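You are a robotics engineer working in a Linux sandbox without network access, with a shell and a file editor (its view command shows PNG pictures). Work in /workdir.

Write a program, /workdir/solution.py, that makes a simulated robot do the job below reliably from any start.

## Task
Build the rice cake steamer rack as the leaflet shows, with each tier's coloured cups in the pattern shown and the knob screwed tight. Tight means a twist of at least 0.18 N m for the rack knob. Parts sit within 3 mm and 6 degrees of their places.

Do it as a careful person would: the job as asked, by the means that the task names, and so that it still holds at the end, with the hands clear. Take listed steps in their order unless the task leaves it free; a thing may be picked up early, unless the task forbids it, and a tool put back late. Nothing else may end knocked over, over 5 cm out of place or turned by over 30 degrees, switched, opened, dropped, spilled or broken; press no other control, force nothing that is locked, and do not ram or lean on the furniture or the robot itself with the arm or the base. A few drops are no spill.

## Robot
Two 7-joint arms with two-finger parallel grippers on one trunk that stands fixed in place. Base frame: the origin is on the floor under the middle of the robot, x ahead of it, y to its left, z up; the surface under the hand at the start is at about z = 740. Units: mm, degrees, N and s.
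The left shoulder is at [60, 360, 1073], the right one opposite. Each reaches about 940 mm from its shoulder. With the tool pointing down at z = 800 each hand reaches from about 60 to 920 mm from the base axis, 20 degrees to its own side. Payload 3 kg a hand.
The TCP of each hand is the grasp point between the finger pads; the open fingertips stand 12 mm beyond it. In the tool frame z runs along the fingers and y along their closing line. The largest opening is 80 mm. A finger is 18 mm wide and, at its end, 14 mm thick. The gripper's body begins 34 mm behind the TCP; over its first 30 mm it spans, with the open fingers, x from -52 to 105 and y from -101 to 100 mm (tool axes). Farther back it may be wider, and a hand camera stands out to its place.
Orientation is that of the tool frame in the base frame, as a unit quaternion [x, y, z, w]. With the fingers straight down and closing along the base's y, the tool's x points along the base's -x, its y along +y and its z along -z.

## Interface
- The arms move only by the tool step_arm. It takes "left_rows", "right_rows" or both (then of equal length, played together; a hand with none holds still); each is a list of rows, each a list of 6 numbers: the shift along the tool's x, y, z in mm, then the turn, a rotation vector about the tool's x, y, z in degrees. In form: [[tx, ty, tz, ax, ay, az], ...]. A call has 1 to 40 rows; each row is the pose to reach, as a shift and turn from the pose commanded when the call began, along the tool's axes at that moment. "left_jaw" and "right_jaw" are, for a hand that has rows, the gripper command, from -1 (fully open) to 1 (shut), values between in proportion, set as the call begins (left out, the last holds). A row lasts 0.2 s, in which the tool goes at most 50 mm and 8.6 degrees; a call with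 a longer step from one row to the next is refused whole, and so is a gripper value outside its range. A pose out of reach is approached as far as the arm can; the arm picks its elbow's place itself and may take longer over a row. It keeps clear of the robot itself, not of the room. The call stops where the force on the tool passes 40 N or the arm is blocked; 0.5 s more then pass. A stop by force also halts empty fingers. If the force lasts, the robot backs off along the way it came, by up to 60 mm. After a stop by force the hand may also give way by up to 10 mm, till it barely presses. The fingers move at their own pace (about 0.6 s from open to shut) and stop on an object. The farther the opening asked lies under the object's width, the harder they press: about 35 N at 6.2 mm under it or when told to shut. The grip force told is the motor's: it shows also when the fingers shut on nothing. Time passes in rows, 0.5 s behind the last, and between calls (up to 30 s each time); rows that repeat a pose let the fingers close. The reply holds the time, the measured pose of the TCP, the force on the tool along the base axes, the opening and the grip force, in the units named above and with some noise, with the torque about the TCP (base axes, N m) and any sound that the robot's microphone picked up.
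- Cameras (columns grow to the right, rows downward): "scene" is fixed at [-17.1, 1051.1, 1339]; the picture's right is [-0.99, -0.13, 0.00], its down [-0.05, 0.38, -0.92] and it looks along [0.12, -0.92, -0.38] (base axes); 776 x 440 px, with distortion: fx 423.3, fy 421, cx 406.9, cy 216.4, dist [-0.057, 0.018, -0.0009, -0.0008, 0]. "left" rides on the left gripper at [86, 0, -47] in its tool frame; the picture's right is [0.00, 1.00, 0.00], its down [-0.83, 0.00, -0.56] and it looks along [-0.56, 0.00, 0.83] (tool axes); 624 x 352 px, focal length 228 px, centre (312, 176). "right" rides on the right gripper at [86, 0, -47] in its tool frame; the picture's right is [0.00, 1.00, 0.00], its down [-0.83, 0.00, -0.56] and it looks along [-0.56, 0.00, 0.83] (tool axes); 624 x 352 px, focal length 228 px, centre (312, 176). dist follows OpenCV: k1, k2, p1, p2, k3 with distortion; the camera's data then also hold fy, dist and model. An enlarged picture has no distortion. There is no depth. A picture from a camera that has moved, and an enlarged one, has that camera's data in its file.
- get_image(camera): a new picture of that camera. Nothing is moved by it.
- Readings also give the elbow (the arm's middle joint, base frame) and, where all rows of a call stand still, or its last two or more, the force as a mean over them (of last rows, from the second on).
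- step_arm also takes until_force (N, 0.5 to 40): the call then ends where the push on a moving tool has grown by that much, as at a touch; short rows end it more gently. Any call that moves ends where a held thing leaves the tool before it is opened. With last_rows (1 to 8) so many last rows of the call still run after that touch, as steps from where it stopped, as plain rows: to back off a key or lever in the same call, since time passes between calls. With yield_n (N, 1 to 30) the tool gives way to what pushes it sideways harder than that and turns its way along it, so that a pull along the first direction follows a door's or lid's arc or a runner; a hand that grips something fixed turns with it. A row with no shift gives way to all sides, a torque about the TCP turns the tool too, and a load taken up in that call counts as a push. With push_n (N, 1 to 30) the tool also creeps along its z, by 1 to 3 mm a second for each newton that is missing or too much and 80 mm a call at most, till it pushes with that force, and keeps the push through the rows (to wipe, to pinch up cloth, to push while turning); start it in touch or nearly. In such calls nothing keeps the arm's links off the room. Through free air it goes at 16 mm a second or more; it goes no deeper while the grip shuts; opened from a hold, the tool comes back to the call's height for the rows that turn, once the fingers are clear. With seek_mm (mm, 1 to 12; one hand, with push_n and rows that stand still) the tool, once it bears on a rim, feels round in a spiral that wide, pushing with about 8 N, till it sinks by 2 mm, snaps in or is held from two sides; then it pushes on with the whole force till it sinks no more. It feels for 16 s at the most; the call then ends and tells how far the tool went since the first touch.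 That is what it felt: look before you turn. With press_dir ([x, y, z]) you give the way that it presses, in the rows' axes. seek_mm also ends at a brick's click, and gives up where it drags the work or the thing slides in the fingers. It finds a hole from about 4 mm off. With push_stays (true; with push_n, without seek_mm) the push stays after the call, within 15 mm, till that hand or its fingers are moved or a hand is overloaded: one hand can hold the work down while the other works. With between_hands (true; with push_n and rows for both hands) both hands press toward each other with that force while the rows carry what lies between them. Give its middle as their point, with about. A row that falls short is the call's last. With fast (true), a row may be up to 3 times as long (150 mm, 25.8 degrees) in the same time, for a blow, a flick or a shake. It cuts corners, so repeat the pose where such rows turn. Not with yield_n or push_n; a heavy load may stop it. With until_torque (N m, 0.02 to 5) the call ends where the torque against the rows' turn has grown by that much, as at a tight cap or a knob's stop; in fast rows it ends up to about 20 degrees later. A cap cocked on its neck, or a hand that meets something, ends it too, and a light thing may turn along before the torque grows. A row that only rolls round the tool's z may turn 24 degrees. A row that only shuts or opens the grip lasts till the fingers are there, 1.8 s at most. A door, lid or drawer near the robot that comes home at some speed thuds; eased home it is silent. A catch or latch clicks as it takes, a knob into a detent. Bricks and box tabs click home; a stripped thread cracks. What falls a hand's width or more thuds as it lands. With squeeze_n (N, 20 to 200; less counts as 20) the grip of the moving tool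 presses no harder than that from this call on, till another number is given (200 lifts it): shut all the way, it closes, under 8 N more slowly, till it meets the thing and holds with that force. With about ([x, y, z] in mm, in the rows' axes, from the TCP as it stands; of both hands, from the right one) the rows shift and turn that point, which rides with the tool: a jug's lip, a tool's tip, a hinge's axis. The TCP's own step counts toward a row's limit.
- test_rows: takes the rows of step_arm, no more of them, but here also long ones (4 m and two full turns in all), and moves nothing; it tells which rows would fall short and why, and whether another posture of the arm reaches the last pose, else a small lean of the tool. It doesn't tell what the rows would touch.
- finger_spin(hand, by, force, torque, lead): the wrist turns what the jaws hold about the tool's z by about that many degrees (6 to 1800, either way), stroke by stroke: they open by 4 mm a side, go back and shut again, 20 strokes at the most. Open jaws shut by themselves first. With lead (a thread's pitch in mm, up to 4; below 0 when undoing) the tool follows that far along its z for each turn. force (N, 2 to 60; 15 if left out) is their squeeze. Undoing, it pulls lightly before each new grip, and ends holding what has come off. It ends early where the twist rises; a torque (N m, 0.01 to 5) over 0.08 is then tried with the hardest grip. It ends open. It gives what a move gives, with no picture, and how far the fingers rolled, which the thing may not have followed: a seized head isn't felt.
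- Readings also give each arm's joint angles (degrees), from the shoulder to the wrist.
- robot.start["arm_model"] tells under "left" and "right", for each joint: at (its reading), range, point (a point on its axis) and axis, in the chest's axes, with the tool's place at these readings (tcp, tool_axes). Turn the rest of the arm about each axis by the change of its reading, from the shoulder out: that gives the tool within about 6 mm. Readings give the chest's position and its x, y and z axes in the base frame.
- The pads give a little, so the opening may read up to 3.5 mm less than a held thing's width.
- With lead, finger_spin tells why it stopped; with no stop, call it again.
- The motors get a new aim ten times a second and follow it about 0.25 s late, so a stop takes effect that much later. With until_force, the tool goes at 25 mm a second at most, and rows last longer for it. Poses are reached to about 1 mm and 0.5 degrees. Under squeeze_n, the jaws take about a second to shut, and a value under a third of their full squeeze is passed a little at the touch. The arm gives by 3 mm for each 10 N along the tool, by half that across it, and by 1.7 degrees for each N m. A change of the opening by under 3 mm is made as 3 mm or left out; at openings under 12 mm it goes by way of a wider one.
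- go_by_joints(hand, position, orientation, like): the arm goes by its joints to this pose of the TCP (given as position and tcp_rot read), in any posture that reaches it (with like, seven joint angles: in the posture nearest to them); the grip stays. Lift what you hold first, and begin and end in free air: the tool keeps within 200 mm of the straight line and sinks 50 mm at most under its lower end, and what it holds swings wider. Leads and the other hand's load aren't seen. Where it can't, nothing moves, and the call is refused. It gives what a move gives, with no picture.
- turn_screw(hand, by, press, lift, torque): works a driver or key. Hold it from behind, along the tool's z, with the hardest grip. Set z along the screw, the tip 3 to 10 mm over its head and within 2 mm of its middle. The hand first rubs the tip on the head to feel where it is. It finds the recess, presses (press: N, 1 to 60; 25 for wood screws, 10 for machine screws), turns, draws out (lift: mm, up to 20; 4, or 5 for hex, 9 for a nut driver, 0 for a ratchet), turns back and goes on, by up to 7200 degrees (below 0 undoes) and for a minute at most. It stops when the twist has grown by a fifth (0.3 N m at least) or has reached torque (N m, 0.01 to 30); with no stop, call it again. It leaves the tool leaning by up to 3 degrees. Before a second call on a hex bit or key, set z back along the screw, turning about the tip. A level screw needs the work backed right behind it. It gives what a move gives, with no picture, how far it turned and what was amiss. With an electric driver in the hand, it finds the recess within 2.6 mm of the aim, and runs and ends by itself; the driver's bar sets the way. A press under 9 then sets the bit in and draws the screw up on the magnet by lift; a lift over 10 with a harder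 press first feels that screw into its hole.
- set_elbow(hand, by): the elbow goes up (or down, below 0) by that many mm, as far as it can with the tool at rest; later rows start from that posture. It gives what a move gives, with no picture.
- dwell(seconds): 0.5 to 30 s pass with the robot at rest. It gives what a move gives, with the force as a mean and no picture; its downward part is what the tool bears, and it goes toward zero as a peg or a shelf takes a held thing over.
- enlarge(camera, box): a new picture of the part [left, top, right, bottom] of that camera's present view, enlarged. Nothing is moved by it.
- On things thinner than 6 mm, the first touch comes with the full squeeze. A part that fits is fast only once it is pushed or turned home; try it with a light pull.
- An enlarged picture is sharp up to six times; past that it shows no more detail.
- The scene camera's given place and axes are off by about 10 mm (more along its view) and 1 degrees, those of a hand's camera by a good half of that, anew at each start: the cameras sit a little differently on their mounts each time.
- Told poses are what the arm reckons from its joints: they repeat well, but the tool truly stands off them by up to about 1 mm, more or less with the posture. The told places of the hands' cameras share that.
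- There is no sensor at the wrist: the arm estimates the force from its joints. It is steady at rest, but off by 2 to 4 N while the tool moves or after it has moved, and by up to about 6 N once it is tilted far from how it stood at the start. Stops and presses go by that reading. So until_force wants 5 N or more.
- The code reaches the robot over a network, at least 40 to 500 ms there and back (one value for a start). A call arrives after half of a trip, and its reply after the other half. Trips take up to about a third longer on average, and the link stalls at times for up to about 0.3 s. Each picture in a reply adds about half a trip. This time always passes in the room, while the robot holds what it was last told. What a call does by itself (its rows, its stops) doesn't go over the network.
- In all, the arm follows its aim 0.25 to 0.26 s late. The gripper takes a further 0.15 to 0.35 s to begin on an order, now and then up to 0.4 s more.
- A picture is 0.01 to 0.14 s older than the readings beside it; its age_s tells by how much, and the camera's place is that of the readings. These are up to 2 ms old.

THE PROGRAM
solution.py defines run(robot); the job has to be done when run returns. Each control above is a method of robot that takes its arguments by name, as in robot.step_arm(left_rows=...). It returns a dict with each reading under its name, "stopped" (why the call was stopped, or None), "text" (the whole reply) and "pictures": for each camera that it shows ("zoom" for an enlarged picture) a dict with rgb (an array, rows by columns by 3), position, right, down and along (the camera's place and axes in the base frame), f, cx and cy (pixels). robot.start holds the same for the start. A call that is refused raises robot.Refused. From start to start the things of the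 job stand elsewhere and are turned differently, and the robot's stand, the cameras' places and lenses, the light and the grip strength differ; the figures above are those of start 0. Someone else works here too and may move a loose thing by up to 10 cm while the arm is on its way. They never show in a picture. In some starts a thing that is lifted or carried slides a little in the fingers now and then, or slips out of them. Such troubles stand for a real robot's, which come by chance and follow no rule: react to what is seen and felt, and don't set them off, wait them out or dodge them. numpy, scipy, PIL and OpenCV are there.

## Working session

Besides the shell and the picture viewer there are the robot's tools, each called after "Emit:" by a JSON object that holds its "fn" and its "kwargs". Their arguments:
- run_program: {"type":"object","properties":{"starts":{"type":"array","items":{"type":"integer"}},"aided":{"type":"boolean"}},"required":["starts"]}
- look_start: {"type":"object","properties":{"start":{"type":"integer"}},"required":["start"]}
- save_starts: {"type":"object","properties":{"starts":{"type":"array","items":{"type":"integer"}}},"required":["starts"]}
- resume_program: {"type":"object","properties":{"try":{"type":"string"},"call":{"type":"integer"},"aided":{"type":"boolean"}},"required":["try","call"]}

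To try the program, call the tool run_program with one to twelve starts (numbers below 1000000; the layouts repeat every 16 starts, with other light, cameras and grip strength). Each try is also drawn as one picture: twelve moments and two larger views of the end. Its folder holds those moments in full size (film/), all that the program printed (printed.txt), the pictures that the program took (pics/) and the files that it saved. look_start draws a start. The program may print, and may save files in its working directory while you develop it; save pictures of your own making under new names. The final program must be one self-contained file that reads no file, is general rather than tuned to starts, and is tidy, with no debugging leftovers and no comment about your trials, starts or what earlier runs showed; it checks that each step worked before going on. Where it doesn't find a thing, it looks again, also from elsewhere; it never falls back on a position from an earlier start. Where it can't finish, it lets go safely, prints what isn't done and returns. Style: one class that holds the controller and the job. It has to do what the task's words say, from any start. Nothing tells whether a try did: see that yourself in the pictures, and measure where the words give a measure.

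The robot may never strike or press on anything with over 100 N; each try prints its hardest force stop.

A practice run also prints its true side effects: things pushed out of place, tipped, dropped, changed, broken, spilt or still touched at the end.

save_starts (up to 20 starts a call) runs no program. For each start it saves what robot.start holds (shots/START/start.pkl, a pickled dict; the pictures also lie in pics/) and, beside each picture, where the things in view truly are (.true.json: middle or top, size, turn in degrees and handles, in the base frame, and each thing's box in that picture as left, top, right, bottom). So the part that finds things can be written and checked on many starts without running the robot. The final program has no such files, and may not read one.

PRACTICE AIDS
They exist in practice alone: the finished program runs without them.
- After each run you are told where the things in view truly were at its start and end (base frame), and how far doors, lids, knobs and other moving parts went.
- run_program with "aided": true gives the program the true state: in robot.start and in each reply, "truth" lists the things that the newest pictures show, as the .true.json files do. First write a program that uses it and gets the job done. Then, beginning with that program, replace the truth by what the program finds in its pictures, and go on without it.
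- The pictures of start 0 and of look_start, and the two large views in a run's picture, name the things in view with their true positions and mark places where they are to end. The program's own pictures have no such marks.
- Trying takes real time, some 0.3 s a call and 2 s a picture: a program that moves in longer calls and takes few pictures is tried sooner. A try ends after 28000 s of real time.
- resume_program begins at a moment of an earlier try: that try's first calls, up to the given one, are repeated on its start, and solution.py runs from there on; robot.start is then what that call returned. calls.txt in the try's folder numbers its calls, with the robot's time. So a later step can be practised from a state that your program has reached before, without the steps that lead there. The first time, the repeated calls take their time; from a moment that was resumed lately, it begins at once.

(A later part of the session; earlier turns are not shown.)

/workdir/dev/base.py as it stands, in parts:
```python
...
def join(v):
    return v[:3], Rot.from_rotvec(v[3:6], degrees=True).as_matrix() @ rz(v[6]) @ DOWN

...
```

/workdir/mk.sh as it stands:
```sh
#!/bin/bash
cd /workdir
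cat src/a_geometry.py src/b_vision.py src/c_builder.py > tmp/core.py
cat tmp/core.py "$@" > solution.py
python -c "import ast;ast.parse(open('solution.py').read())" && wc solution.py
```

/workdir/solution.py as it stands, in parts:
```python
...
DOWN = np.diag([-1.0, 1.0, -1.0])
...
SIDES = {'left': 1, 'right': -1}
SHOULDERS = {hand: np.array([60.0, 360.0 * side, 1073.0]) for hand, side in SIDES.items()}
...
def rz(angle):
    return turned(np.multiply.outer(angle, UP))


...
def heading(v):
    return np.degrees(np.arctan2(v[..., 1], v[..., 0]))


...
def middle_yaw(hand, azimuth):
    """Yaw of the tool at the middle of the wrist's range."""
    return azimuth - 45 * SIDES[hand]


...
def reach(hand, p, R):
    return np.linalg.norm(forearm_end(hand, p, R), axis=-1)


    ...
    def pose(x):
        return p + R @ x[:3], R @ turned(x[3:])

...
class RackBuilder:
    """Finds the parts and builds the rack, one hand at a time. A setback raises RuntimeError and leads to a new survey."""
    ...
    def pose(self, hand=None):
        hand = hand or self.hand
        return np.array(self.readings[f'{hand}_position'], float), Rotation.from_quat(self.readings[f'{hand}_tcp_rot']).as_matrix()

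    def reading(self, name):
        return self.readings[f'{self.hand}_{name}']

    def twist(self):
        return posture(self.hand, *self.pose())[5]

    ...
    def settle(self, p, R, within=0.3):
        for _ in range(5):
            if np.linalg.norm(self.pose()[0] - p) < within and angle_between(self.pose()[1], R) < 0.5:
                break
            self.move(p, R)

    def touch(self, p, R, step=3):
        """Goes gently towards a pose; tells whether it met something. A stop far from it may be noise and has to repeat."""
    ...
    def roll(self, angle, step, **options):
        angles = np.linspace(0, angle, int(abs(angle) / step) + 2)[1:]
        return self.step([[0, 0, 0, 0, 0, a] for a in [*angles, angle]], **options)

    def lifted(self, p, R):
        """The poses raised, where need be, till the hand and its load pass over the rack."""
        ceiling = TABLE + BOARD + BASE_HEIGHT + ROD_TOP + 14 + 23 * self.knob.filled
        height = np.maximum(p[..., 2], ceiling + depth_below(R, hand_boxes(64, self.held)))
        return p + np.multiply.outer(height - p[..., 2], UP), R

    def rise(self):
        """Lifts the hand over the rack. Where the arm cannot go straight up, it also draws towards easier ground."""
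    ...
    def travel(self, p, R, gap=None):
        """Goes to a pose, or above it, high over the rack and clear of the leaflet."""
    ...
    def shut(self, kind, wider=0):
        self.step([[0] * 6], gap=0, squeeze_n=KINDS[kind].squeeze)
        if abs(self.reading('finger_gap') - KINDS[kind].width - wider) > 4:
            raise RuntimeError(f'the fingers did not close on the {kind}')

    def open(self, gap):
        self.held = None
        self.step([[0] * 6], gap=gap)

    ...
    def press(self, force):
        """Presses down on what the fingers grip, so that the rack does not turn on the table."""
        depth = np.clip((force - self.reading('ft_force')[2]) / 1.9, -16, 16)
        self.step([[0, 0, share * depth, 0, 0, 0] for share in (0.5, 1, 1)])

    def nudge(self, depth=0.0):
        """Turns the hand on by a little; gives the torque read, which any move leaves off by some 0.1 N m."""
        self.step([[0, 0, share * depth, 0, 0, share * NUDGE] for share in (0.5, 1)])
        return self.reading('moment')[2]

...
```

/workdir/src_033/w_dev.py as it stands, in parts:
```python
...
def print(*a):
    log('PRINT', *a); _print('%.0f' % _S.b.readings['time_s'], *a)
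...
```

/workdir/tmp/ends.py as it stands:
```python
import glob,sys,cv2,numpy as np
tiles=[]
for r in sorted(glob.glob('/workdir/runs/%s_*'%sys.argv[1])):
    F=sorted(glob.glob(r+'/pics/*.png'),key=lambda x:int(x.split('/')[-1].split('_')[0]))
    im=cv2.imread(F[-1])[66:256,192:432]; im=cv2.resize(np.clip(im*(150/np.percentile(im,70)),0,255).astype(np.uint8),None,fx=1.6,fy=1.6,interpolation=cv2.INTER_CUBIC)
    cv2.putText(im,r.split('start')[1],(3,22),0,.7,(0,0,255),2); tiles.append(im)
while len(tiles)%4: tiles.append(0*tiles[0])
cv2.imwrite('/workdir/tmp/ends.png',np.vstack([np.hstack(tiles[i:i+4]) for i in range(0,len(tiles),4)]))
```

```bash
cd /workdir && cp solution.py final_033.py && cat > src/w_knob.py <<'E'

def run(robot):
    pics = {h: robot.get_image(camera=h)['pictures'][h] for h in SIDES}
    robot.start = {**robot.dwell(seconds=0.5), 'pictures': pics}
    b = RackBuilder(robot); b.knob.filled = True
    def truth():
        T = robot.get_image(camera=b.hand)['truth'] + robot.get_image(camera='scene')['truth']
        return {k: next(((np.array(t['centre']), t['yaw']) for t in T if k in t['name'] and 'yaw' in t), None) for k in ('rack knob', 'rack base')}
    t = truth(); c = t['rack knob'][0]
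    b.hand = min(SIDES, key=lambda h: abs(reach(h, c, DOWN) - 480))
    p = np.r_[c[:2], 755 + 113 + 11 - 3.5]
    R = rz(middle_yaw(b.hand, heading(c - SHOULDERS[b.hand])) + 120) @ DOWN
    b.travel(p, R, gap=48); b.settle(*b.lifted(p, R), 1.0); b.touch(p, R); b.settle(p, R)
    f = lambda a: 'mean %.3f sd %.3f | ' % (np.mean(a), np.std(a)) + ' '.join('%.2f' % x for x in a)
    show = lambda: {k: v and v[1] for k, v in truth().items()}
    idle = [b.nudge() for _ in range(24)]; print(b.hand, 'idle', f(idle), show())
    for force in (11, 3, 22):
        b.roll(b.twist() - 120, 22); b.settle(p, R, 0.5); b.shut('knob'); b.press(force)
        out, slip, z0 = [], 0.0, b.pose()[0][2]
        for _ in range(20):
            h = b.pose()[0][2]; out.append(b.nudge(slip) - np.mean(idle)); slip = h - b.pose()[0][2]
        print('press', force, 'grip', b.reading('gripper_force'), 'gap', b.reading('finger_gap'), 'Fz', b.reading('ft_force')[2], 'dz %.1f' % (b.pose()[0][2] - z0), f(out))
        b.press(0); b.open(48); print(show())
    b.rise()
E
./mk.sh src/w_knob.py
```

```text
 1534  9767 77700 solution.py
```

Emit:
{"fn": "resume_program", "kwargs": {"try": "033_start3004", "call": 850, "aided": true}}

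```text
start 3004: the program ran to its end; ended at 1599 s after 130 calls; force stops 0; side effects: none; picture: runs/034_start3004/film.png
truly, at the start (base frame, mm): steamer rack base middle [518.0, 59.0, 800.0], turned -90.0 degrees; pink cake cup middle [542.0, 392.0, 762.0], turned -95.0 degrees; green cake cup middle [331.0, 219.0, 762.0], turned 115.0 degrees; pink cake cup middle [400.0, 532.0, 754.0], turned 175.0 degrees; green cake cup middle [277.0, 368.0, 762.0], turned 88.0 degrees; pink cake cup middle [568.0, 309.0, 762.0], turned 52.0 degrees; green cake cup middle [578.0, 218.0, 762.0], turned 25.0 degrees; yellow cake cup middle [766.0, 418.0, 754.0], turned 82.0 degrees; yellow cake cup middle [670.0, 504.0, 754.0], turned -159.0 degrees; purple cake cup middle [315.0, 444.0, 762.0], turned -5.0 degrees; yellow cake cup middle [478.0, 205.0, 762.0], turned -55.0 degrees; yellow cake cup middle [255.0, 439.0, 759.0], turned 83.0 degrees; purple cake cup middle [472.0, 406.0, 762.0], turned -91.0 degrees; spacer tube middle [315.0, -395.0, 766.0], turned 1.0 degrees; steamer rack tier middle [543.0, -232.0, 767.0], turned 178.0 degrees; rack knob middle [332.0, -52.0, 755.0], turned -71.0 degrees
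truly, at the end (base frame, mm): steamer rack base middle [511.0, 65.0, 800.0], turned -121.0 degrees; green cake cup middle [544.0, 120.0, 770.0], turned -103.0 degrees; green cake cup middle [543.0, 8.0, 770.0], turned -16.0 degrees; yellow cake cup middle [477.0, 11.0, 826.0], turned 52.0 degrees; yellow cake cup middle [545.0, 120.0, 826.0], turned 129.0 degrees; purple cake cup middle [447.0, 68.0, 826.0], turned -96.0 degrees; yellow cake cup middle [542.0, 10.0, 826.0], turned 174.0 degrees; yellow cake cup middle [482.0, 121.0, 826.0], turned -70.0 degrees; purple cake cup middle [575.0, 62.0, 826.0], turned -172.0 degrees; steamer rack tier middle [511.0, 65.0, 827.0], turned 178.0 degrees; rack knob middle [511.0, 65.0, 861.0], turned -136.0 degrees; steamer leaflet middle [767.0, 86.0, 873.0], turned -92.0 degrees; wide white board middle [430.0, 323.0, 744.0], turned -91.0 degrees; green board middle [471.0, -217.0, 744.0], turned -87.0 degrees; folded orange t-shirt middle [605.0, -525.0, 771.0], turned -89.0 degrees; folded grey t-shirt middle [615.0, -521.0, 750.0], turned -91.0 degrees
truly, parts that move: white cake box right front ear turns from 90 (shut) to 0 (open) degrees: -0 at the start, -0 to -0 on the way, -0 at the end; white cake box right side turns from 90 (shut) to 0 (open) degrees: -0 at the start, -0 to -0 on the way, -0 at the end; white cake box right back ear turns from 90 (shut) to 0 (open) degrees: 0 at the start, 0 to 0 on the way, 0 at the end
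left idle mean 0.007 sd 0.048 | 0.08 0.05 0.00 -0.07 0.04 -0.02 -0.02 -0.01 0.04 -0.01 -0.02 -0.01 -0.06 -0.03 0.15 -0.02 0.04 -0.01 -0.01 -0.04 -0.03 0.06 0.05 0.02 {'rack knob': -101.0, 'rack base': -93.0}
press 11 grip 20.4 gap 34.4 Fz 10.1 dz -6.8 mean 0.321 sd 0.080 | 0.28 0.24 0.32 0.39 0.29 0.42 0.30 0.39 0.34 0.23 0.40 0.45 0.44 0.24 0.27 0.33 0.20 0.39 0.17 0.28
{'rack knob': -107.0, 'rack base': -95.0}
press 3 grip 19.6 gap 34.4 Fz 3.8 dz -2.3 mean 0.260 sd 0.084 | 0.26 0.15 0.14 0.19 0.18 0.28 0.27 0.41 0.19 0.34 0.29 0.14 0.17 0.29 0.26 0.41 0.26 0.31 0.22 0.39
{'rack knob': -135.0, 'rack base': -121.0}
press 22 grip 19.9 gap 23.9 Fz 23.6 dz -27.2 mean 0.204 sd 0.137 | 0.20 0.21 0.10 0.25 0.29 -0.03 0.20 0.16 0.34 0.41 0.45 -0.08 0.02 0.02 0.30 0.20 0.27 0.28 0.28 0.16
{'rack knob': -136.0, 'rack base': -121.0}
```

```bash
cd /workdir && for f in $(grep -l "NIP" runs/*/dev.txt | tail -34); do echo "$(echo $f | cut -d/ -f2) sp:$(grep 'shut spacer' $f | tail -1 | awk '{print $NF}') kn:$(grep 'shut knob' $f | awk '{printf "%d ",$NF}') $(grep NIP $f | awk '{printf "T=%s ",$4}') $(grep UNDO $f | cut -d[ -f2 | cut -c1-75)"; done
```

```text
016_start42 sp:20.90 kn:20 21 21 21 20 20 21 20 20 20 21 20 21 20 20 21 21 21 21  T=False T=False T=False T=False T=False T=False T=False T=True  0.11, -0.05, -0.1, -0.11, -0.11, -0.13, -0.06, -0.1, 0.01, -0.13, -0.33, -0
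016_start43 sp:22.90 kn:23 22 23 23 22 22 22 22 23 22 23 23 23  T=False T=True  0.08, 0.07, -0.08, -0.01, 0.02, 0.09, -0.1, -0.14, -0.04, -0.23, -0.12, -0.
016_start45 sp:25.80 kn:25 26 25 25 26 25 26 26 26 25 26 26  T=False T=True  0.03, -0.14, -0.07, -0.09, 0.0, -0.02, -0.12, -0.01, 0.06, 0.14, 0.01, 0.07
016_start46 sp:33.80 kn:33 33 34 34 33 34 33 34 34 33 33 34  T=True  0.1, -0.18, -0.28, -0.08, -0.15, -0.18, -0.2, -0.05, -0.12, -0.15, -0.15, 0
016_start47 sp:43.10 kn:42 43 42 43 43 42 43 43 43 42 42 42  T=True  0.16, -0.21, -0.11, -0.32, -0.15, -0.11, -0.14, -0.21, -0.15, -0.1, -0.04, 
019_start36 sp:23.20 kn:23 22 23 23 23  T=True  
019_start38 sp:39.20 kn:39 38 38 38 39 39 38 38 39 39 39 38 38  T=False T=True  
019_start42 sp:21.00 kn:20 21 21 20 21 21 21 20 20 21 20 20  T=True  
019_start44 sp:21.00 kn:20 21 21 20 20 21 20 20 21 20 20 20  T=True  
019_start45 sp:26.10 kn:26 26 26 26 26 25 26 26 25 25 26 25 25 26 26 25  T=False T=False T=False T=False T=True  
019_start48 sp:40.90 kn:41 41 41 41 41 40 41 41 40 41 41 41  T=True  
019_start49 sp:39.10 kn:38 38 39 38 39 38 38 38 39 38 39 39  T=True  
019_start53 sp:28.60 kn:28 28 29 29 28 29 28 29 29 28 29 29 28 28 29  T=False T=False T=True  
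019_start56 sp:23.80 kn:24 24 24 23 24 23 23 23 24 23 24 24  T=True  
019_start63 sp:22.10 kn:21 21 22 21 22 22 21 21 21 22 22 21  T=True  
020_start50 sp:28.60 kn:28 29 28 29 28 28 29 29 28 28 28 28 28  T=True  
020_start51 sp:32.50 kn:32 32 33 32 33 33 33 32 33 33 33 32  T=True  
020_start52 sp:26.00 kn:26 26 25 25 25 26 26 25 25 26 25 26 26  T=True  
020_start54 sp:33.30 kn:34 34 33 33 33 34 34 33 33 34 34 34  T=True  
020_start55 sp:40.00 kn:40 39 40 40 40 39 39 39 40 40 40 40 40  T=True  
020_start57 sp:28.60 kn:29 28 29 28 28 29 29 29 29 29 28 28  T=True  
020_start58 sp:26.30 kn:26 26 27 26 27 27 26 26 27 26 27 27 27  T=True  
020_start59 sp:37.70 kn:37 37 38 37 38 37 37 38 37 37 38 38  T=True  
020_start61 sp:44.40 kn:43 43 44 43 43 43 43 44 44 43 43 43  T=True  
020_start62 sp:41.90 kn:41 42 41 41 42 40 41 42 42 41 42 41  T=True  
020_start69 sp:37.40 kn:36 37 36 37 37 37 36 36 37 37 36 37  T=True  
020_start76 sp:37.30 kn:36 37 36 37 37 37 37 36 37 37 37 37 37  T=True  
022_start217 sp:43.80 kn:43 44 43 43 43 43 43 43 43 44 44 44  T=0.29  
022_start336 sp:36.90 kn:36 37 36 37 37 36 36 36 36 36 36 36  T=0.41  
022_start391 sp:35.20 kn:35 35 34 34 34 34 34 34 34 34 34 35 34  T=0.32  
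022_start403 sp:26.20 kn:25 25 25 26 26 26 25 26 25 25 25 26  T=0.30  
022_start422 sp:32.30 kn:31 32 32 32 32 31 31 31 32 31 31 32  T=0.49  
022_start437 sp:39.20 kn:39 39 39 39 38 39 39 39 39 39 38 38  T=0.24  
022_start450 sp:37.50 kn:37 37 36 37 37 37 36 36 37 37 36 37 36  T=0.38  
```

```bash
cd /workdir && ./mk.sh && cmp solution.py final_033.py && echo same && wc -l solution.py && python tmp/ends.py 033 ; ls
```

```text
 1510  9567 76147 solution.py
same
1510 solution.py
dev
final_033.py
mk.sh
pics
runs
shots
solution.py
src
src_019
src_021
src_023
src_027
src_033
start0
tmp
```

View /workdir/tmp/ends.png

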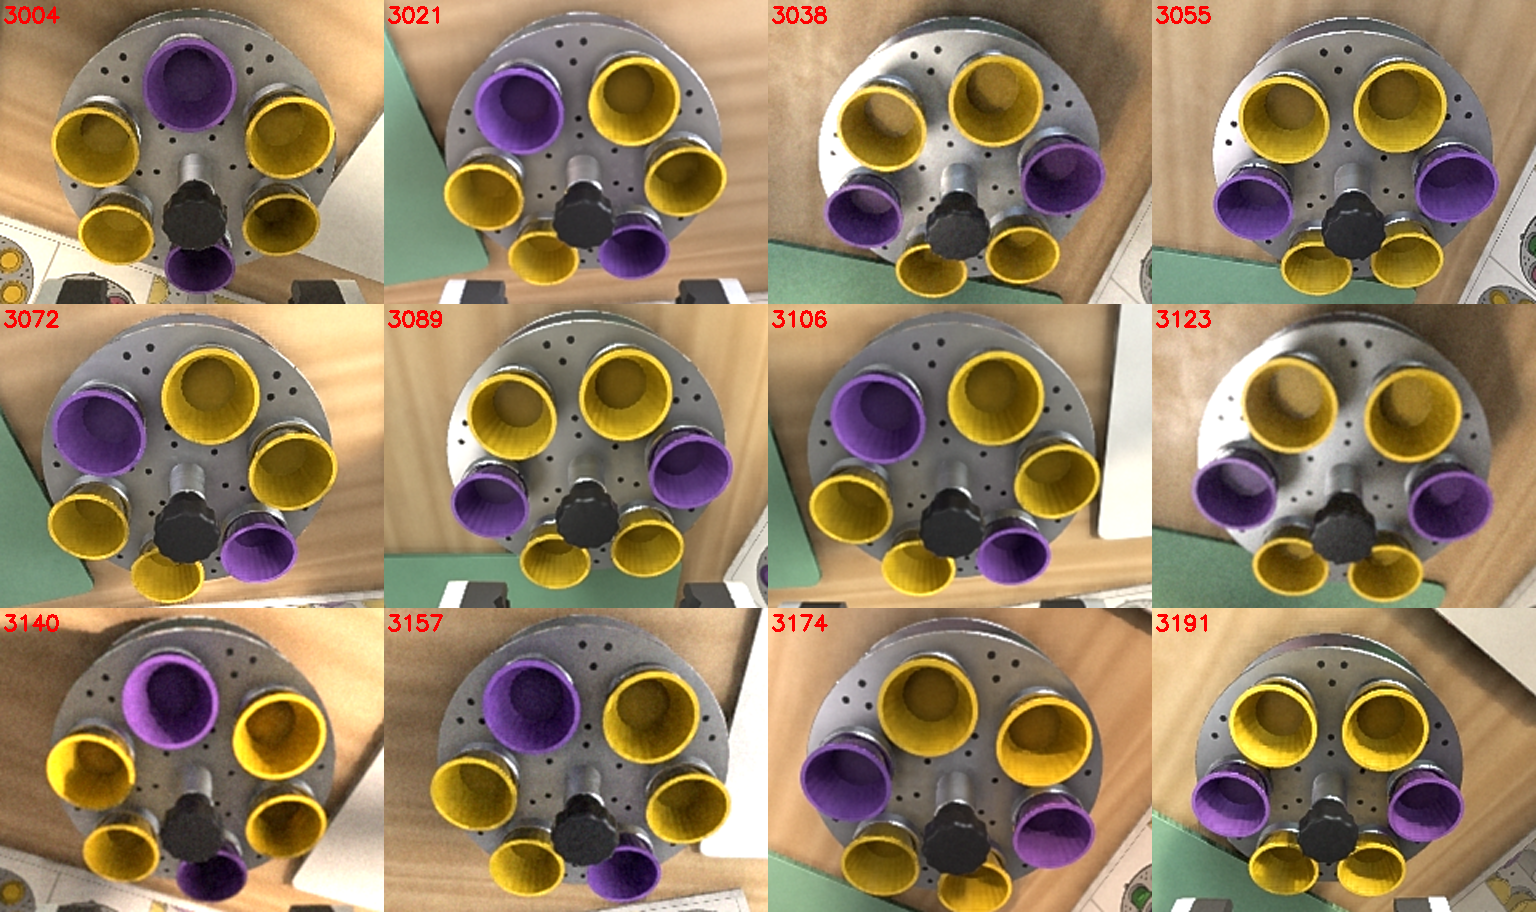

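```bash
cd /workdir && sed -n 1,520p solution.py
```

```text
"""Builds the rice cake steamer rack: lower cups, spacer, tier, upper cups, knob.

Lengths are in mm and angles in degrees. A pose is a place p and a rotation matrix R;
a part's p is its middle and its z is its axis. A hold is a part's pose in the tool frame.
"""
from itertools import combinations
from types import SimpleNamespace as Record

import cv2
import numpy as np
from scipy import ndimage
from scipy.optimize import least_squares
from scipy.spatial import cKDTree
from scipy.spatial.transform import Rotation

UP = np.array([0.0, 0.0, 1.0])
LEVEL = np.eye(3)
DOWN = np.diag([-1.0, 1.0, -1.0])

# The room.
TABLE = 740.0
BOARD = 8.0                                 # a loose part may stand on a board this thick
WORK_AREA = (200, 960, -620, 700)           # x from, x to, y from, y to
LEAFLET_WIDTH, LEAFLET_HEIGHT = 420.0, 265.0

# The rack. Heights are above the top of the base plate.
BASE_HEIGHT, TIER_RISE, ROD_TOP = 15.0, 56.0, 105.0
RING_CIRCLE = 64.0
TIER_MIDDLE = 16.0                          # above the top of the tier's own plate
THREAD, THREAD_TURNS = 7.0, 6               # the knob sinks this far, in so many turns, till it bears on the tier
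TIGHT = 1.25 * 0.18                         # N m, with a margin on what is asked
LOWER_PATTERN = ('pink', 'green') * 3       # by ring, counterclockwise from the one on the right
UPPER_PATTERN = ('yellow', 'yellow', 'purple') * 2
HUES = {'pink': (15, 0.56), 'purple': (61, 0.68), 'green': (229, 0.75), 'yellow': (285, 0.9)}
HOLES = np.array([[r * np.cos(a), r * np.sin(a), 0.0]
                  for r, aside in ((26, 0), (38, 0), (74.1, 0), (85.5, 4.7), (85.5, -4.7))
                  for a in np.radians(np.arange(30, 360, 60) + aside)])

# Shapes are stacks of cones ((height, radius), (height, radius)) from the foot up.
# grip is the TCP's height above the middle; width, open and release are gaps between the fingers.
KINDS = {
    'cup': Record(length=28.0, cones=(((0, 16.6), (26.4, 22.9)), ((26.4, 24.75), (28, 24.75))),
                  grip=14, width=45.5, open=64, release=54, squeeze=20),
    'spacer': Record(length=52.0, cones=(((0, 10.85), (52, 10.85)),),
                     grip=18, width=21, open=44, release=36, squeeze=200),
    'tier': Record(length=38.0, cones=(((0, 95.0), (11, 95.0)), ((11, 11.5), (38, 11.5))),
                   grip=11, width=23, open=46, release=36, squeeze=200),
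    'knob': Record(length=30.0, cones=(((0, 10.7), (18.4, 10.7)), ((18.4, 16.9), (29, 16.9))),
                   grip=11, width=34, open=56, release=48, squeeze=200),
    'base': Record(length=120.0, cones=(((0, 95.0), (23, 95.0)), ((23, 4.0), (120, 4.0))))}
CUP_SQUASH = np.diag([0.995, 0.955, 0.975])  # how a gripped cup shrinks along the tool's axes

# The robot.
SIDES = {'left': 1, 'right': -1}
SHOULDERS = {hand: np.array([60.0, 360.0 * side, 1073.0]) for hand, side in SIDES.items()}
UPPER_ARM, FOREARM, FOREARM_KINK = 327.0, 393.0, 12.0
WRIST, WRIST_OFFSET = 207.0, 88.0
COLUMN_RADIUS = 120.0                       # the hands keep this far from the column under each shoulder
PARKED_JOINTS = [-30, -25, 0, 145, 0, 60, -30]
UNCALIBRATED = Record(mount=np.zeros(6), cast=np.ones(3, np.float32))
CAMERA, CAMERA_ELEVATION = np.array([86.0, 0.0, -47.0]), 55.9
FINGER_BOXES = np.array([[(-9, 0, -6), (9, 15, 12)], [(-11.5, 7, -35), (11.5, 28, -5)]])
BODY_BOXES = np.array([[(-36, 0, -110), (36, 109, -29)], [(-57, 0, -93), (-23, 23, -40)],
                       [(67, 0, -89), (113, 19, -39)], [(23, 0, -105), (85, 19, -61)],
                       [(-55, 0, -265), (55, 55, -100)]])

# The way of working.
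SURVEY_EYES = ((380, 410), (630, 390), (600, 120), (390, 120))      # y is mirrored for the right hand
CALIBRATION_LOOKS = ((0, 68, 320), (70, 66, 260), (0, 42, 270), (-70, 66, 260))    # bearing, elevation, distance
INSPECTION_LOOKS = ((35, 72, 260), (-35, 60, 250))
PITCHES = (0, -8, 8, -16, 16, -25, 25, -35, 35, -45, 45, -55, 55, 70)
SPINS = np.arange(0.0, 360.0, 10.0)
SPACER_SLIDE = 32.0                         # the rod's top meets the palm if the spacer is taken any lower
STROKE, NUDGE = 240.0, 3.0
SETBACKS, SETBACKS_IN_A_ROW = 30, 8


# ---------------------------------------------------------------- geometry

def unit(v):
    return v / np.maximum(np.linalg.norm(v, axis=-1, keepdims=True), 1e-9)


def apart(a, b):
    """Distance in plan."""
    return np.linalg.norm(a[..., :2] - b[..., :2], axis=-1)


def turned(vector):
    return Rotation.from_rotvec(vector, degrees=True).as_matrix()


def rotation_vector(R):
    return Rotation.from_matrix(R).as_rotvec(degrees=True)


def angle_between(Ra, Rb):
    return np.degrees(np.arccos(np.clip(((Ra * Rb).sum((-1, -2)) - 1) / 2, -1, 1)))


def rz(angle):
    return turned(np.multiply.outer(angle, UP))


def ry(angle):
    return turned([0, angle, 0])


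def heading(v):
    return np.degrees(np.arctan2(v[..., 1], v[..., 0]))


def yaw_of(R):
    return np.degrees(np.arctan2(R[..., 1, 0] - R[..., 0, 1], R[..., 0, 0] + R[..., 1, 1]))


def tilt_of(R):
    return np.degrees(np.arccos(np.clip(R[..., 2, 2], -1, 1)))


def wrap(angle, period=360):
    return (angle + period / 2) % period - period / 2


def circle(radius, count):
    angles = np.arange(count) * 2 * np.pi / count
    return radius * np.c_[np.cos(angles), np.sin(angles), np.zeros(count)]


def changed(record, **fields):
    return Record(**{**vars(record), **fields})


def surface_of(shape):
    """Points on the sides and tops of a shape, about its middle."""
    rounds = []
    for low, high in shape.cones:
        rounds += list(np.linspace(low, high, int((high[0] - low[0]) / 12) + 2))
        rounds += [(high[0], r) for r in np.arange(high[1] - 12, 0, -12)]
    return np.vstack([circle(r, int(r * (1.2 if r < 30 else 0.6)) + 2) + (z - shape.length / 2) * UP for z, r in rounds])


SURFACES = {kind: surface_of(shape) for kind, shape in KINDS.items()}
COLUMNS = np.vstack([circle(COLUMN_RADIUS, 36) + [x, y, z] for x, y, top in SHOULDERS.values() for z in np.arange(TABLE, top, 25)])


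def points_of(part):
    return part.p + SURFACES[part.kind] @ part.R.T


def foot_of(part):
    return part.p - part.R[:, 2] * KINDS[part.kind].length / 2


# ---------------------------------------------------------------- the arm

def middle_yaw(hand, azimuth):
    """Yaw of the tool at the middle of the wrist's range."""
    return azimuth - 45 * SIDES[hand]


def posture(hand, p, R):
    """Wrist radius and azimuth about the shoulder, TCP height, lean (x, y), and twist from the middle yaw."""
    wrist = p - WRIST * R[..., 2] - SHOULDERS[hand]
    yaw, azimuth = yaw_of(R @ DOWN), heading(wrist)
    lean = rotation_vector(rz(-yaw) @ R @ DOWN)
    return np.stack([np.hypot(wrist[..., 0], wrist[..., 1]), azimuth, p[..., 2], lean[..., 0], lean[..., 1],
                     wrap(yaw - middle_yaw(hand, azimuth))], axis=-1)


def poses_of(hand, postures):
    radius, azimuth, height, lean_x, lean_y, twist = postures.T
    R = rz(twist + middle_yaw(hand, azimuth)) @ turned(np.c_[lean_x, lean_y, 0 * twist]) @ DOWN
    p = SHOULDERS[hand] + radius[:, None] * rz(azimuth)[..., 0] + WRIST * R[..., 2]
    return np.c_[p[:, :2], height], R


def forearm_end(hand, p, R):
    """Where the forearm ends, from the shoulder."""
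    z = R[..., 2]
    wrist = p - WRIST * z - SHOULDERS[hand]
    back = -wrist * [1, 1, 0]
    return wrist + WRIST_OFFSET * unit(back - z * (back * z).sum(-1, keepdims=True))


def reach(hand, p, R):
    return np.linalg.norm(forearm_end(hand, p, R), axis=-1)


def wrist_room(hand, p, R):
    """How far the wrist is from the other arm's shoulder."""
    return apart(p - WRIST * R[..., 2], SHOULDERS[hand] * [1, -1, 1])


def wrist_bend(hand, p, R):
    """How far the tool is bent down from the line of the forearm, with the elbow up."""
    end, far, z = forearm_end(hand, p, R), reach(hand, p, R), R[..., 2]
    droop = np.arccos(np.clip((far ** 2 + FOREARM ** 2 - UPPER_ARM ** 2) / (2 * far * FOREARM), -1, 1)) - np.arcsin(end[..., 2] / far)
    outward_lean = np.arctan2((z * unit(end * [1, 1, 0])).sum(-1), -z[..., 2])
    return 90 - FOREARM_KINK - np.degrees(droop + outward_lean)


def swing(hand, a, b):
    """Poses between two postures."""
    return poses_of(hand, np.linspace(a, b, 400))


def line(hand, start, end):
    """Poses between two poses, with the TCP on a straight line."""
    return np.linspace(start[0], end[0], 400), swing(hand, posture(hand, *start), posture(hand, *end))[1]


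def paced(p, R, step):
    """Evenly spaced poses along a path, a row apart, with the last one twice so that the arm gets there."""
    effort = np.cumsum(np.maximum(np.linalg.norm(np.diff(p, axis=0), axis=1) / step, angle_between(R[1:], R[:-1]) / 7.2))
    marks = np.linspace(0, effort[-1], int(effort[-1]) + 2)[1:-1]
    return [(p[k], R[k]) for k in [*np.searchsorted(effort, marks), -1, -1]]


def hand_boxes(gap, held=None):
    """Boxes round the half of the hand at positive y, and round what it holds."""
    boxes = [*(FINGER_BOXES + [0, gap / 2, 0]), *BODY_BOXES]
    if held is not None:
        points = points_of(held)
        boxes.append([points.min(0) * [1, 0, 1], points.max(0)])
    return np.array(boxes)


def depth_below(R, boxes):
    """How far the boxes reach below the TCP."""
    middle, half, up = boxes.mean(1), np.ptp(boxes, axis=1) / 2, R[..., 2, :]
    return (np.abs(up) @ (half + middle * [0, 1, 0]).T - up @ (middle * [1, 0, 1]).T).max(-1)


def clearance(p, R, boxes, points):
    """For each pose, the distance from the boxes to the nearest point, up to 20 mm."""
    local = (points - p[:, None]) @ R
    local[..., 1] = np.abs(local[..., 1])
    near = ((local > boxes.min((0, 1)) - 20) & (local < boxes.max((0, 1)) + 20)).all(2)
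    local = local[near][:, None]
    outside = np.maximum(np.maximum(boxes[:, 0] - local, local - boxes[:, 1]), 0)
    least = np.full(len(p), 20.0)
    np.minimum.at(least, np.nonzero(near)[0], np.linalg.norm(outside, axis=2).min(1))
    return least


def holds_of(kind):
    """Ways to hold a part across its axis: with the fingers pitched against that axis, or a little off its middle."""
    holds = []
    for pitch in PITCHES[:7] if kind == 'tier' else PITCHES:
        R = (ry(pitch) @ DOWN).T
        by_the_tips = kind == 'spacer' and abs(pitch) > 40
        holds.append(Record(p=-12 * R[:, 2] + [0, 0, 7] if by_the_tips else -KINDS[kind].grip * R[:, 2],
                            R=R, wider=0, cost=0))
    return holds + [changed(holds[0], p=holds[0].p + [x, 0, 0], cost=1) for x in (-3.5, 3.5) if kind == 'cup']


def flat_holds():
    """Ways to take a lying spacer from above and lay it down again: across it, or with a wider gap by its ends."""
    shape = KINDS['spacer']
    return ([Record(p=np.array([x, 0, 5.0]), R=ry(90), wider=0, cost=abs(x) / 7) for x in (0, -14, 14)]
            + [Record(p=5 * UP, R=turned([90, 0, 0]), wider=shape.length - shape.width, cost=2)])


def look_pose(target, yaw, elevation, distance):
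    """Pose of the tool whose camera looks at the target."""
    R = rz(yaw) @ ry(elevation - CAMERA_ELEVATION) @ DOWN
    return target - distance * (rz(yaw) @ ry(elevation))[:, 0] - R @ CAMERA, R


# ---------------------------------------------------------------- pictures

def camera_pose(picture):
    u, _, v = np.linalg.svd(np.array([picture['right'], picture['down'], picture['along']], float).T)
    return np.array(picture['position'], float), u @ v


def aim(view, mount):
    """Sets a view's true eye and axes from the told ones and the error of the camera's mount."""
    eye, axes = view.told
    view.eye, view.axes = eye + axes @ mount[:3], axes @ turned(mount[3:])


def correct(view, camera):
    """Frees a view of its camera's mounting error and colour cast."""
    aim(view, camera.mount)
    view.rgb, view.maps = view.raw / camera.cast, {}
    view.grey = np.log(view.rgb.mean(2) + 8)
    return view


def project(view, points):
    q = (points - view.eye) @ view.axes
    return q[..., :2] / np.maximum(q[..., 2:], 1.0) * view.f + view.centre


def rays_of(view, pixels):
    return unit(np.c_[(pixels - view.centre) / view.f, np.ones(len(pixels))] @ view.axes.T)


def sample(image, pixels):
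    pixels = np.asarray(pixels, np.float32)
    sheet = pixels if pixels.ndim == 3 else pixels.reshape(-1, 1, 2)
    values = cv2.remap(image, sheet, None, cv2.INTER_LINEAR, borderMode=cv2.BORDER_REPLICATE)
    return values.reshape(pixels.shape[:-1] + image.shape[2:])


def in_frame(view, pixels, border):
    return ((pixels > border) & (pixels < np.array(view.grey.shape[::-1]) - 1 - border)).all(-1)


def in_sight(view, points):
    """Which points are in the frame and not behind the fingers of the camera's own hand."""
    p, R = view.tool
    eye, local = (view.eye - p) @ R, (points - p) @ R
    t = (10 - eye[0]) / (local[..., 0] - eye[0] - 1e-6)
    hit = eye + t[..., None] * (local - eye)
    y, z = np.abs(hit[..., 1]) - view.gap / 2, hit[..., 2]
    beside = (y < np.clip(-0.9 * z - 18, -1, 25) - 0.08 * view.gap) | (y > np.maximum(19, 14 - 1.2 * z)) | (z > 22)
    return in_frame(view, project(view, points), 3) & (beside | (t < 0) | (t > 0.97))


def plan_grid(region, step, z):
    xs, ys = np.arange(region[0], region[1], step), np.arange(region[2], region[3], step)
    return np.stack(np.broadcast_arrays(xs[:, None], ys[None], z), -1)


def around(p, radius):
    return p[0] - radius, p[0] + radius, p[1] - radius, p[1] + radius


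def plan_picture(views, grid):
    """The pictures laid onto a level grid and averaged, and where any of them sees it."""
    total, count = np.zeros(grid.shape, np.float32), np.zeros(grid.shape[:2], np.float32)
    for view in views:
        weight = in_sight(view, grid) * 1e5 / ((grid - view.eye) ** 2).sum(2)
        total += weight[..., None] * (np.log(sample(view.rgb, project(view, grid)) + 8) - np.percentile(view.grey, 70))
        count += weight
    return total / np.maximum(count, 1e-6)[..., None], count > 0


def patch_mean(image, mask):
    return cv2.filter2D(image, -1, mask / mask.sum())


def peaks_of(score, least, most):
    peaks = map(tuple, np.argwhere((score == ndimage.maximum_filter(score, 7)) & (score > least)))
    return sorted(peaks, key=lambda at: -score[at])[:most]


def vertex(a, b, c):
    """Offset of the top of the parabola through three neighbouring values."""
    return np.clip(0.5 * (a - c) / np.minimum(a + c - 2 * b, -1e-6), -1, 1)


# ---------------------------------------------------------------- plates, known by their steam holes

def dark_dots(view, p, R, half):
    """Dark dots in the plane of a pose, in that plane's coordinates."""
    step, blur = 0.8, 1.75
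    ticks = np.arange(-half, half, step, dtype=np.float32)
    pixels = project(view, p + ticks[None, :, None] * R[:, 0] + ticks[:, None, None] * R[:, 1])
    flat = cv2.GaussianBlur(sample(view.grey, pixels), (0, 0), blur) * blur ** 2
    xx, yy = cv2.Sobel(flat, -1, 2, 0, ksize=1), cv2.Sobel(flat, -1, 0, 2, ksize=1)
    depth = xx + yy
    weakest = depth / 2 - np.hypot((xx - yy) / 2, cv2.Sobel(flat, -1, 1, 1, scale=0.25))
    peak = (weakest == cv2.dilate(weakest, np.ones((5, 5)))) & (weakest > np.maximum(0.045, 0.2 * depth))
    j, i = np.array(np.nonzero((peak & in_frame(view, pixels, 4))[1:-1, 1:-1])) + 1
    return np.c_[ticks[i] + step * vertex(depth[j, i - 1], depth[j, i], depth[j, i + 1]),
                 ticks[j] + step * vertex(depth[j - 1, i], depth[j, i], depth[j + 1, i])]


def hole_errors(view, p, R, holes, pixels):
    points = p + holes @ R.T
    return (project(view, points) - pixels) * ((points - view.eye) @ view.axes[:, 2:]) / view.f


def fit_plate(view, p, R, dots, slack):
    """Fits the pattern of holes to the dots' pixels; slack is the doubt in height and in tilt."""
    def pose(x):
        return p + R @ x[:3], R @ turned(x[3:])

    def errors(x):
        prior = x / [50, 50, slack[0], slack[1], slack[1], 20]
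        return np.r_[hole_errors(view, *pose(x), HOLES[matched], nearest[matched]).ravel() / 0.25, prior]

    x, tree = np.zeros(6), cKDTree(dots)
    for tolerance in (3.0, 2.0, 1.2, 0.9):
        q, Q = pose(x)
        nearest = dots[tree.query(project(view, q + HOLES @ Q.T))[1]]
        matched = np.linalg.norm(hole_errors(view, q, Q, HOLES, nearest), axis=1) < tolerance
        if matched.sum() < 5:
            return Record(count=0)
        x = least_squares(errors, x, method='lm').x
    q, Q = pose(x)
    return Record(p=q, R=Q, view=view, holes=HOLES[matched], pixels=nearest[matched], count=matched.sum())


def find_plates(view, p, R, radius, slack, least=9):
    """Plates that show at least so many holes within a radius of the pose, best first."""
    dots = dark_dots(view, p, R, radius + 92)
    if len(dots) < least:
        return []
    edges, yaws = np.arange(-radius - 2, radius + 3, 2.0), np.arange(-30, 30, 2.0)
    votes = np.array([np.histogram2d(*(dots[:, None] - HOLES @ rz(yaw)[:2].T).reshape(-1, 2).T, (edges, edges))[0]
                      for yaw in yaws])
    votes = votes[:, 1:] + votes[:, :-1]
    votes = votes[:, :, 1:] + votes[:, :, :-1]
    plates = []
    while len(plates) < 5 and votes.max() >= 5:
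        k, i, j = np.unravel_index(votes.argmax(), votes.shape)
        votes[:, max(i - 4, 0):i + 5, max(j - 4, 0):j + 5] = 0
        plates.append(fit_plate(view, p + R[:, :2] @ edges[[i + 1, j + 1]], R @ rz(yaws[k]),
                                project(view, p + dots @ R[:, :2].T), slack))
    return sorted((plate for plate in plates if plate.count >= least), key=lambda plate: -plate.count)


def shows_bore(plate):
    """How much darker than its rim the middle is at the height of a tier's hub; the base has its rod there."""
    rim, bore = (sample(plate.view.grey, project(plate.view, plate.p + (circle(r, 12) + 35 * UP) @ plate.R.T))
                 for r in (8, 1.5))
    return np.percentile(rim, 20) - np.percentile(bore, 70)


def survey_plates(views):
    """Every plate in the pictures as last seen, latest first, each with the mean of shows_bore."""
    groups = []
    for view in views:
        for plate in find_plates(view, np.r_[view.eye[:2], TABLE + 13], LEVEL, 380, (8, 4), 12):
            same = [group for group in groups if apart(group[-1].p, plate.p) < 30]
            groups = [group for group in groups if not same or group is not same[0]] + [sum(same[:1], []) + [plate]]
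    return [changed(group[-1], bore=np.mean([shows_bore(plate) for plate in group])) for group in groups[::-1]]


def dot_places(views):
    """Places where the rays to dark dots in two of the pictures meet."""
    found, points = [], [np.zeros((0, 3))]
    for view in views:
        p = np.r_[view.eye[:2], TABLE + 35]
        found.append((view.eye, unit(p + dark_dots(view, p, LEVEL, 420) @ LEVEL[:2] - view.eye)))
    for (eye_a, a), (eye_b, b) in combinations(found, 2):
        normal = np.cross(a[:, None], b)
        sine = np.linalg.norm(normal, axis=2) + 1e-9
        along = (np.cross(eye_b - eye_a, b) * normal).sum(2) / sine ** 2
        meet = (np.abs(normal @ (eye_b - eye_a)) < 0.8 * sine) & (sine > 0.25)
        points.append((eye_a + along[..., None] * a[:, None])[meet])
    return np.vstack(points)


def leaning_plates(views, points):
    """Plates in the sloping planes that many of the points share, best first."""
    rng, planes = np.random.default_rng(0), []
    for seed in rng.permutation(points)[:600]:
        near = points[np.linalg.norm(points - seed, axis=1) < 130]
        normal = unit(np.cross(*(rng.choice(near, 2) - seed)))
        if 0.4 < abs(normal[2]) < 0.998:
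            planes.append(near[np.abs((near - seed) @ normal) < 1.5])
    plates = []
    for on in sorted(planes, key=len)[-4:]:
        normal = np.linalg.svd(on - on.mean(0), full_matrices=False)[2][-1]
        R = Rotation.align_vectors(normal * np.sign(normal[2]), UP)[0].as_matrix()
        plates += [plate for view in views for plate in find_plates(view, on.mean(0), R, 70, (2, 2), 12)]
    return sorted(plates, key=lambda plate: -plate.count)


def colour_cast(plates):
    """The colour in which the grey steel of the plates shows, with a mean of about one."""
    spots = np.vstack([circle(radius, 30) for radius in (20, 40, 60, 80)])
    colours = np.log(np.vstack([sample(plate.view.raw, project(plate.view, plate.p + spots)) for plate in plates]) + 1)
    return np.exp(np.median(colours - colours.mean(1, keepdims=True), axis=0))


def sight_base(view, rack):
    """The base in the picture of an uncalibrated camera, which may be well nearer or farther than it tells."""
    plates = [plate for depth in (0, -9, 9)
              for plate in find_plates(view, rack.p + depth * view.axes[:, 2], rz(rack.yaw), 40, (10, 1), 12)]
    return max(plates, key=lambda plate: plate.count, default=None)


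def calibrate(sightings):
    """From sightings of the base on the table: the camera's errors, the base, and how far the sightings disagree."""
    p = np.r_[np.mean([plate.p[:2] for plate in sightings], axis=0), TABLE + BASE_HEIGHT]
    yaw = yaw_of(sightings[0].R)

    def errors(x):
        parts = [x[:6] / [10, 10, 10, 0.5, 0.5, 0.5], x[8:9] / 0.4, x[10:] / 0.4]
        for plate, stray in zip(sightings, x[10:].reshape(-1, 3)):
            aim(plate.view, x[:6])
            R = rz(yaw_of(plate.R) + wrap(yaw + x[9] - yaw_of(plate.R), 60))
            parts.append(hole_errors(plate.view, p + x[6:9] + stray, R, plate.holes, plate.pixels).ravel() / 0.3)
        return np.concatenate(parts)

    x = least_squares(errors, np.zeros(10 + 3 * len(sightings)), method='lm').x
    camera = Record(mount=x[:6], cast=colour_cast(sightings))
    return camera, Record(p=p + [x[6], x[7], 0], yaw=yaw + x[9]), np.abs(x[10:]).max()


# ---------------------------------------------------------------- round parts, known by their outlines

def hue_strength(rgb, colour):
    red, blue = rgb[..., 0] - rgb[..., 1], rgb[..., 2] - rgb[..., 1]
    hue, saturation = HUES[colour]
    c, s = np.cos(np.radians(hue)), np.sin(np.radians(hue))
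    return (red * c + blue * s - 1.7 * np.abs(blue * c - red * s)) / saturation


def likeness(view, colour):
    """Map from 0 to 1 of how well each pixel has a cup's colour or, with no colour, the knob's black."""
    if colour not in view.maps:
        rgb = cv2.GaussianBlur(view.rgb, (0, 0), 0.8)
        level = rgb.mean(2) + 8
        if colour:
            value = hue_strength(rgb, colour) / level * 2.2 - 0.3
        else:
            darkness = np.percentile(view.grey, 70) - np.log(level)
            value = (darkness - 0.4) / 0.6 - 3 * np.maximum(np.ptp(rgb, axis=2) / level - 0.25, 0)
        view.maps[colour] = np.clip(value, 0, 1).astype(np.float32)
    return view.maps[colour]
```

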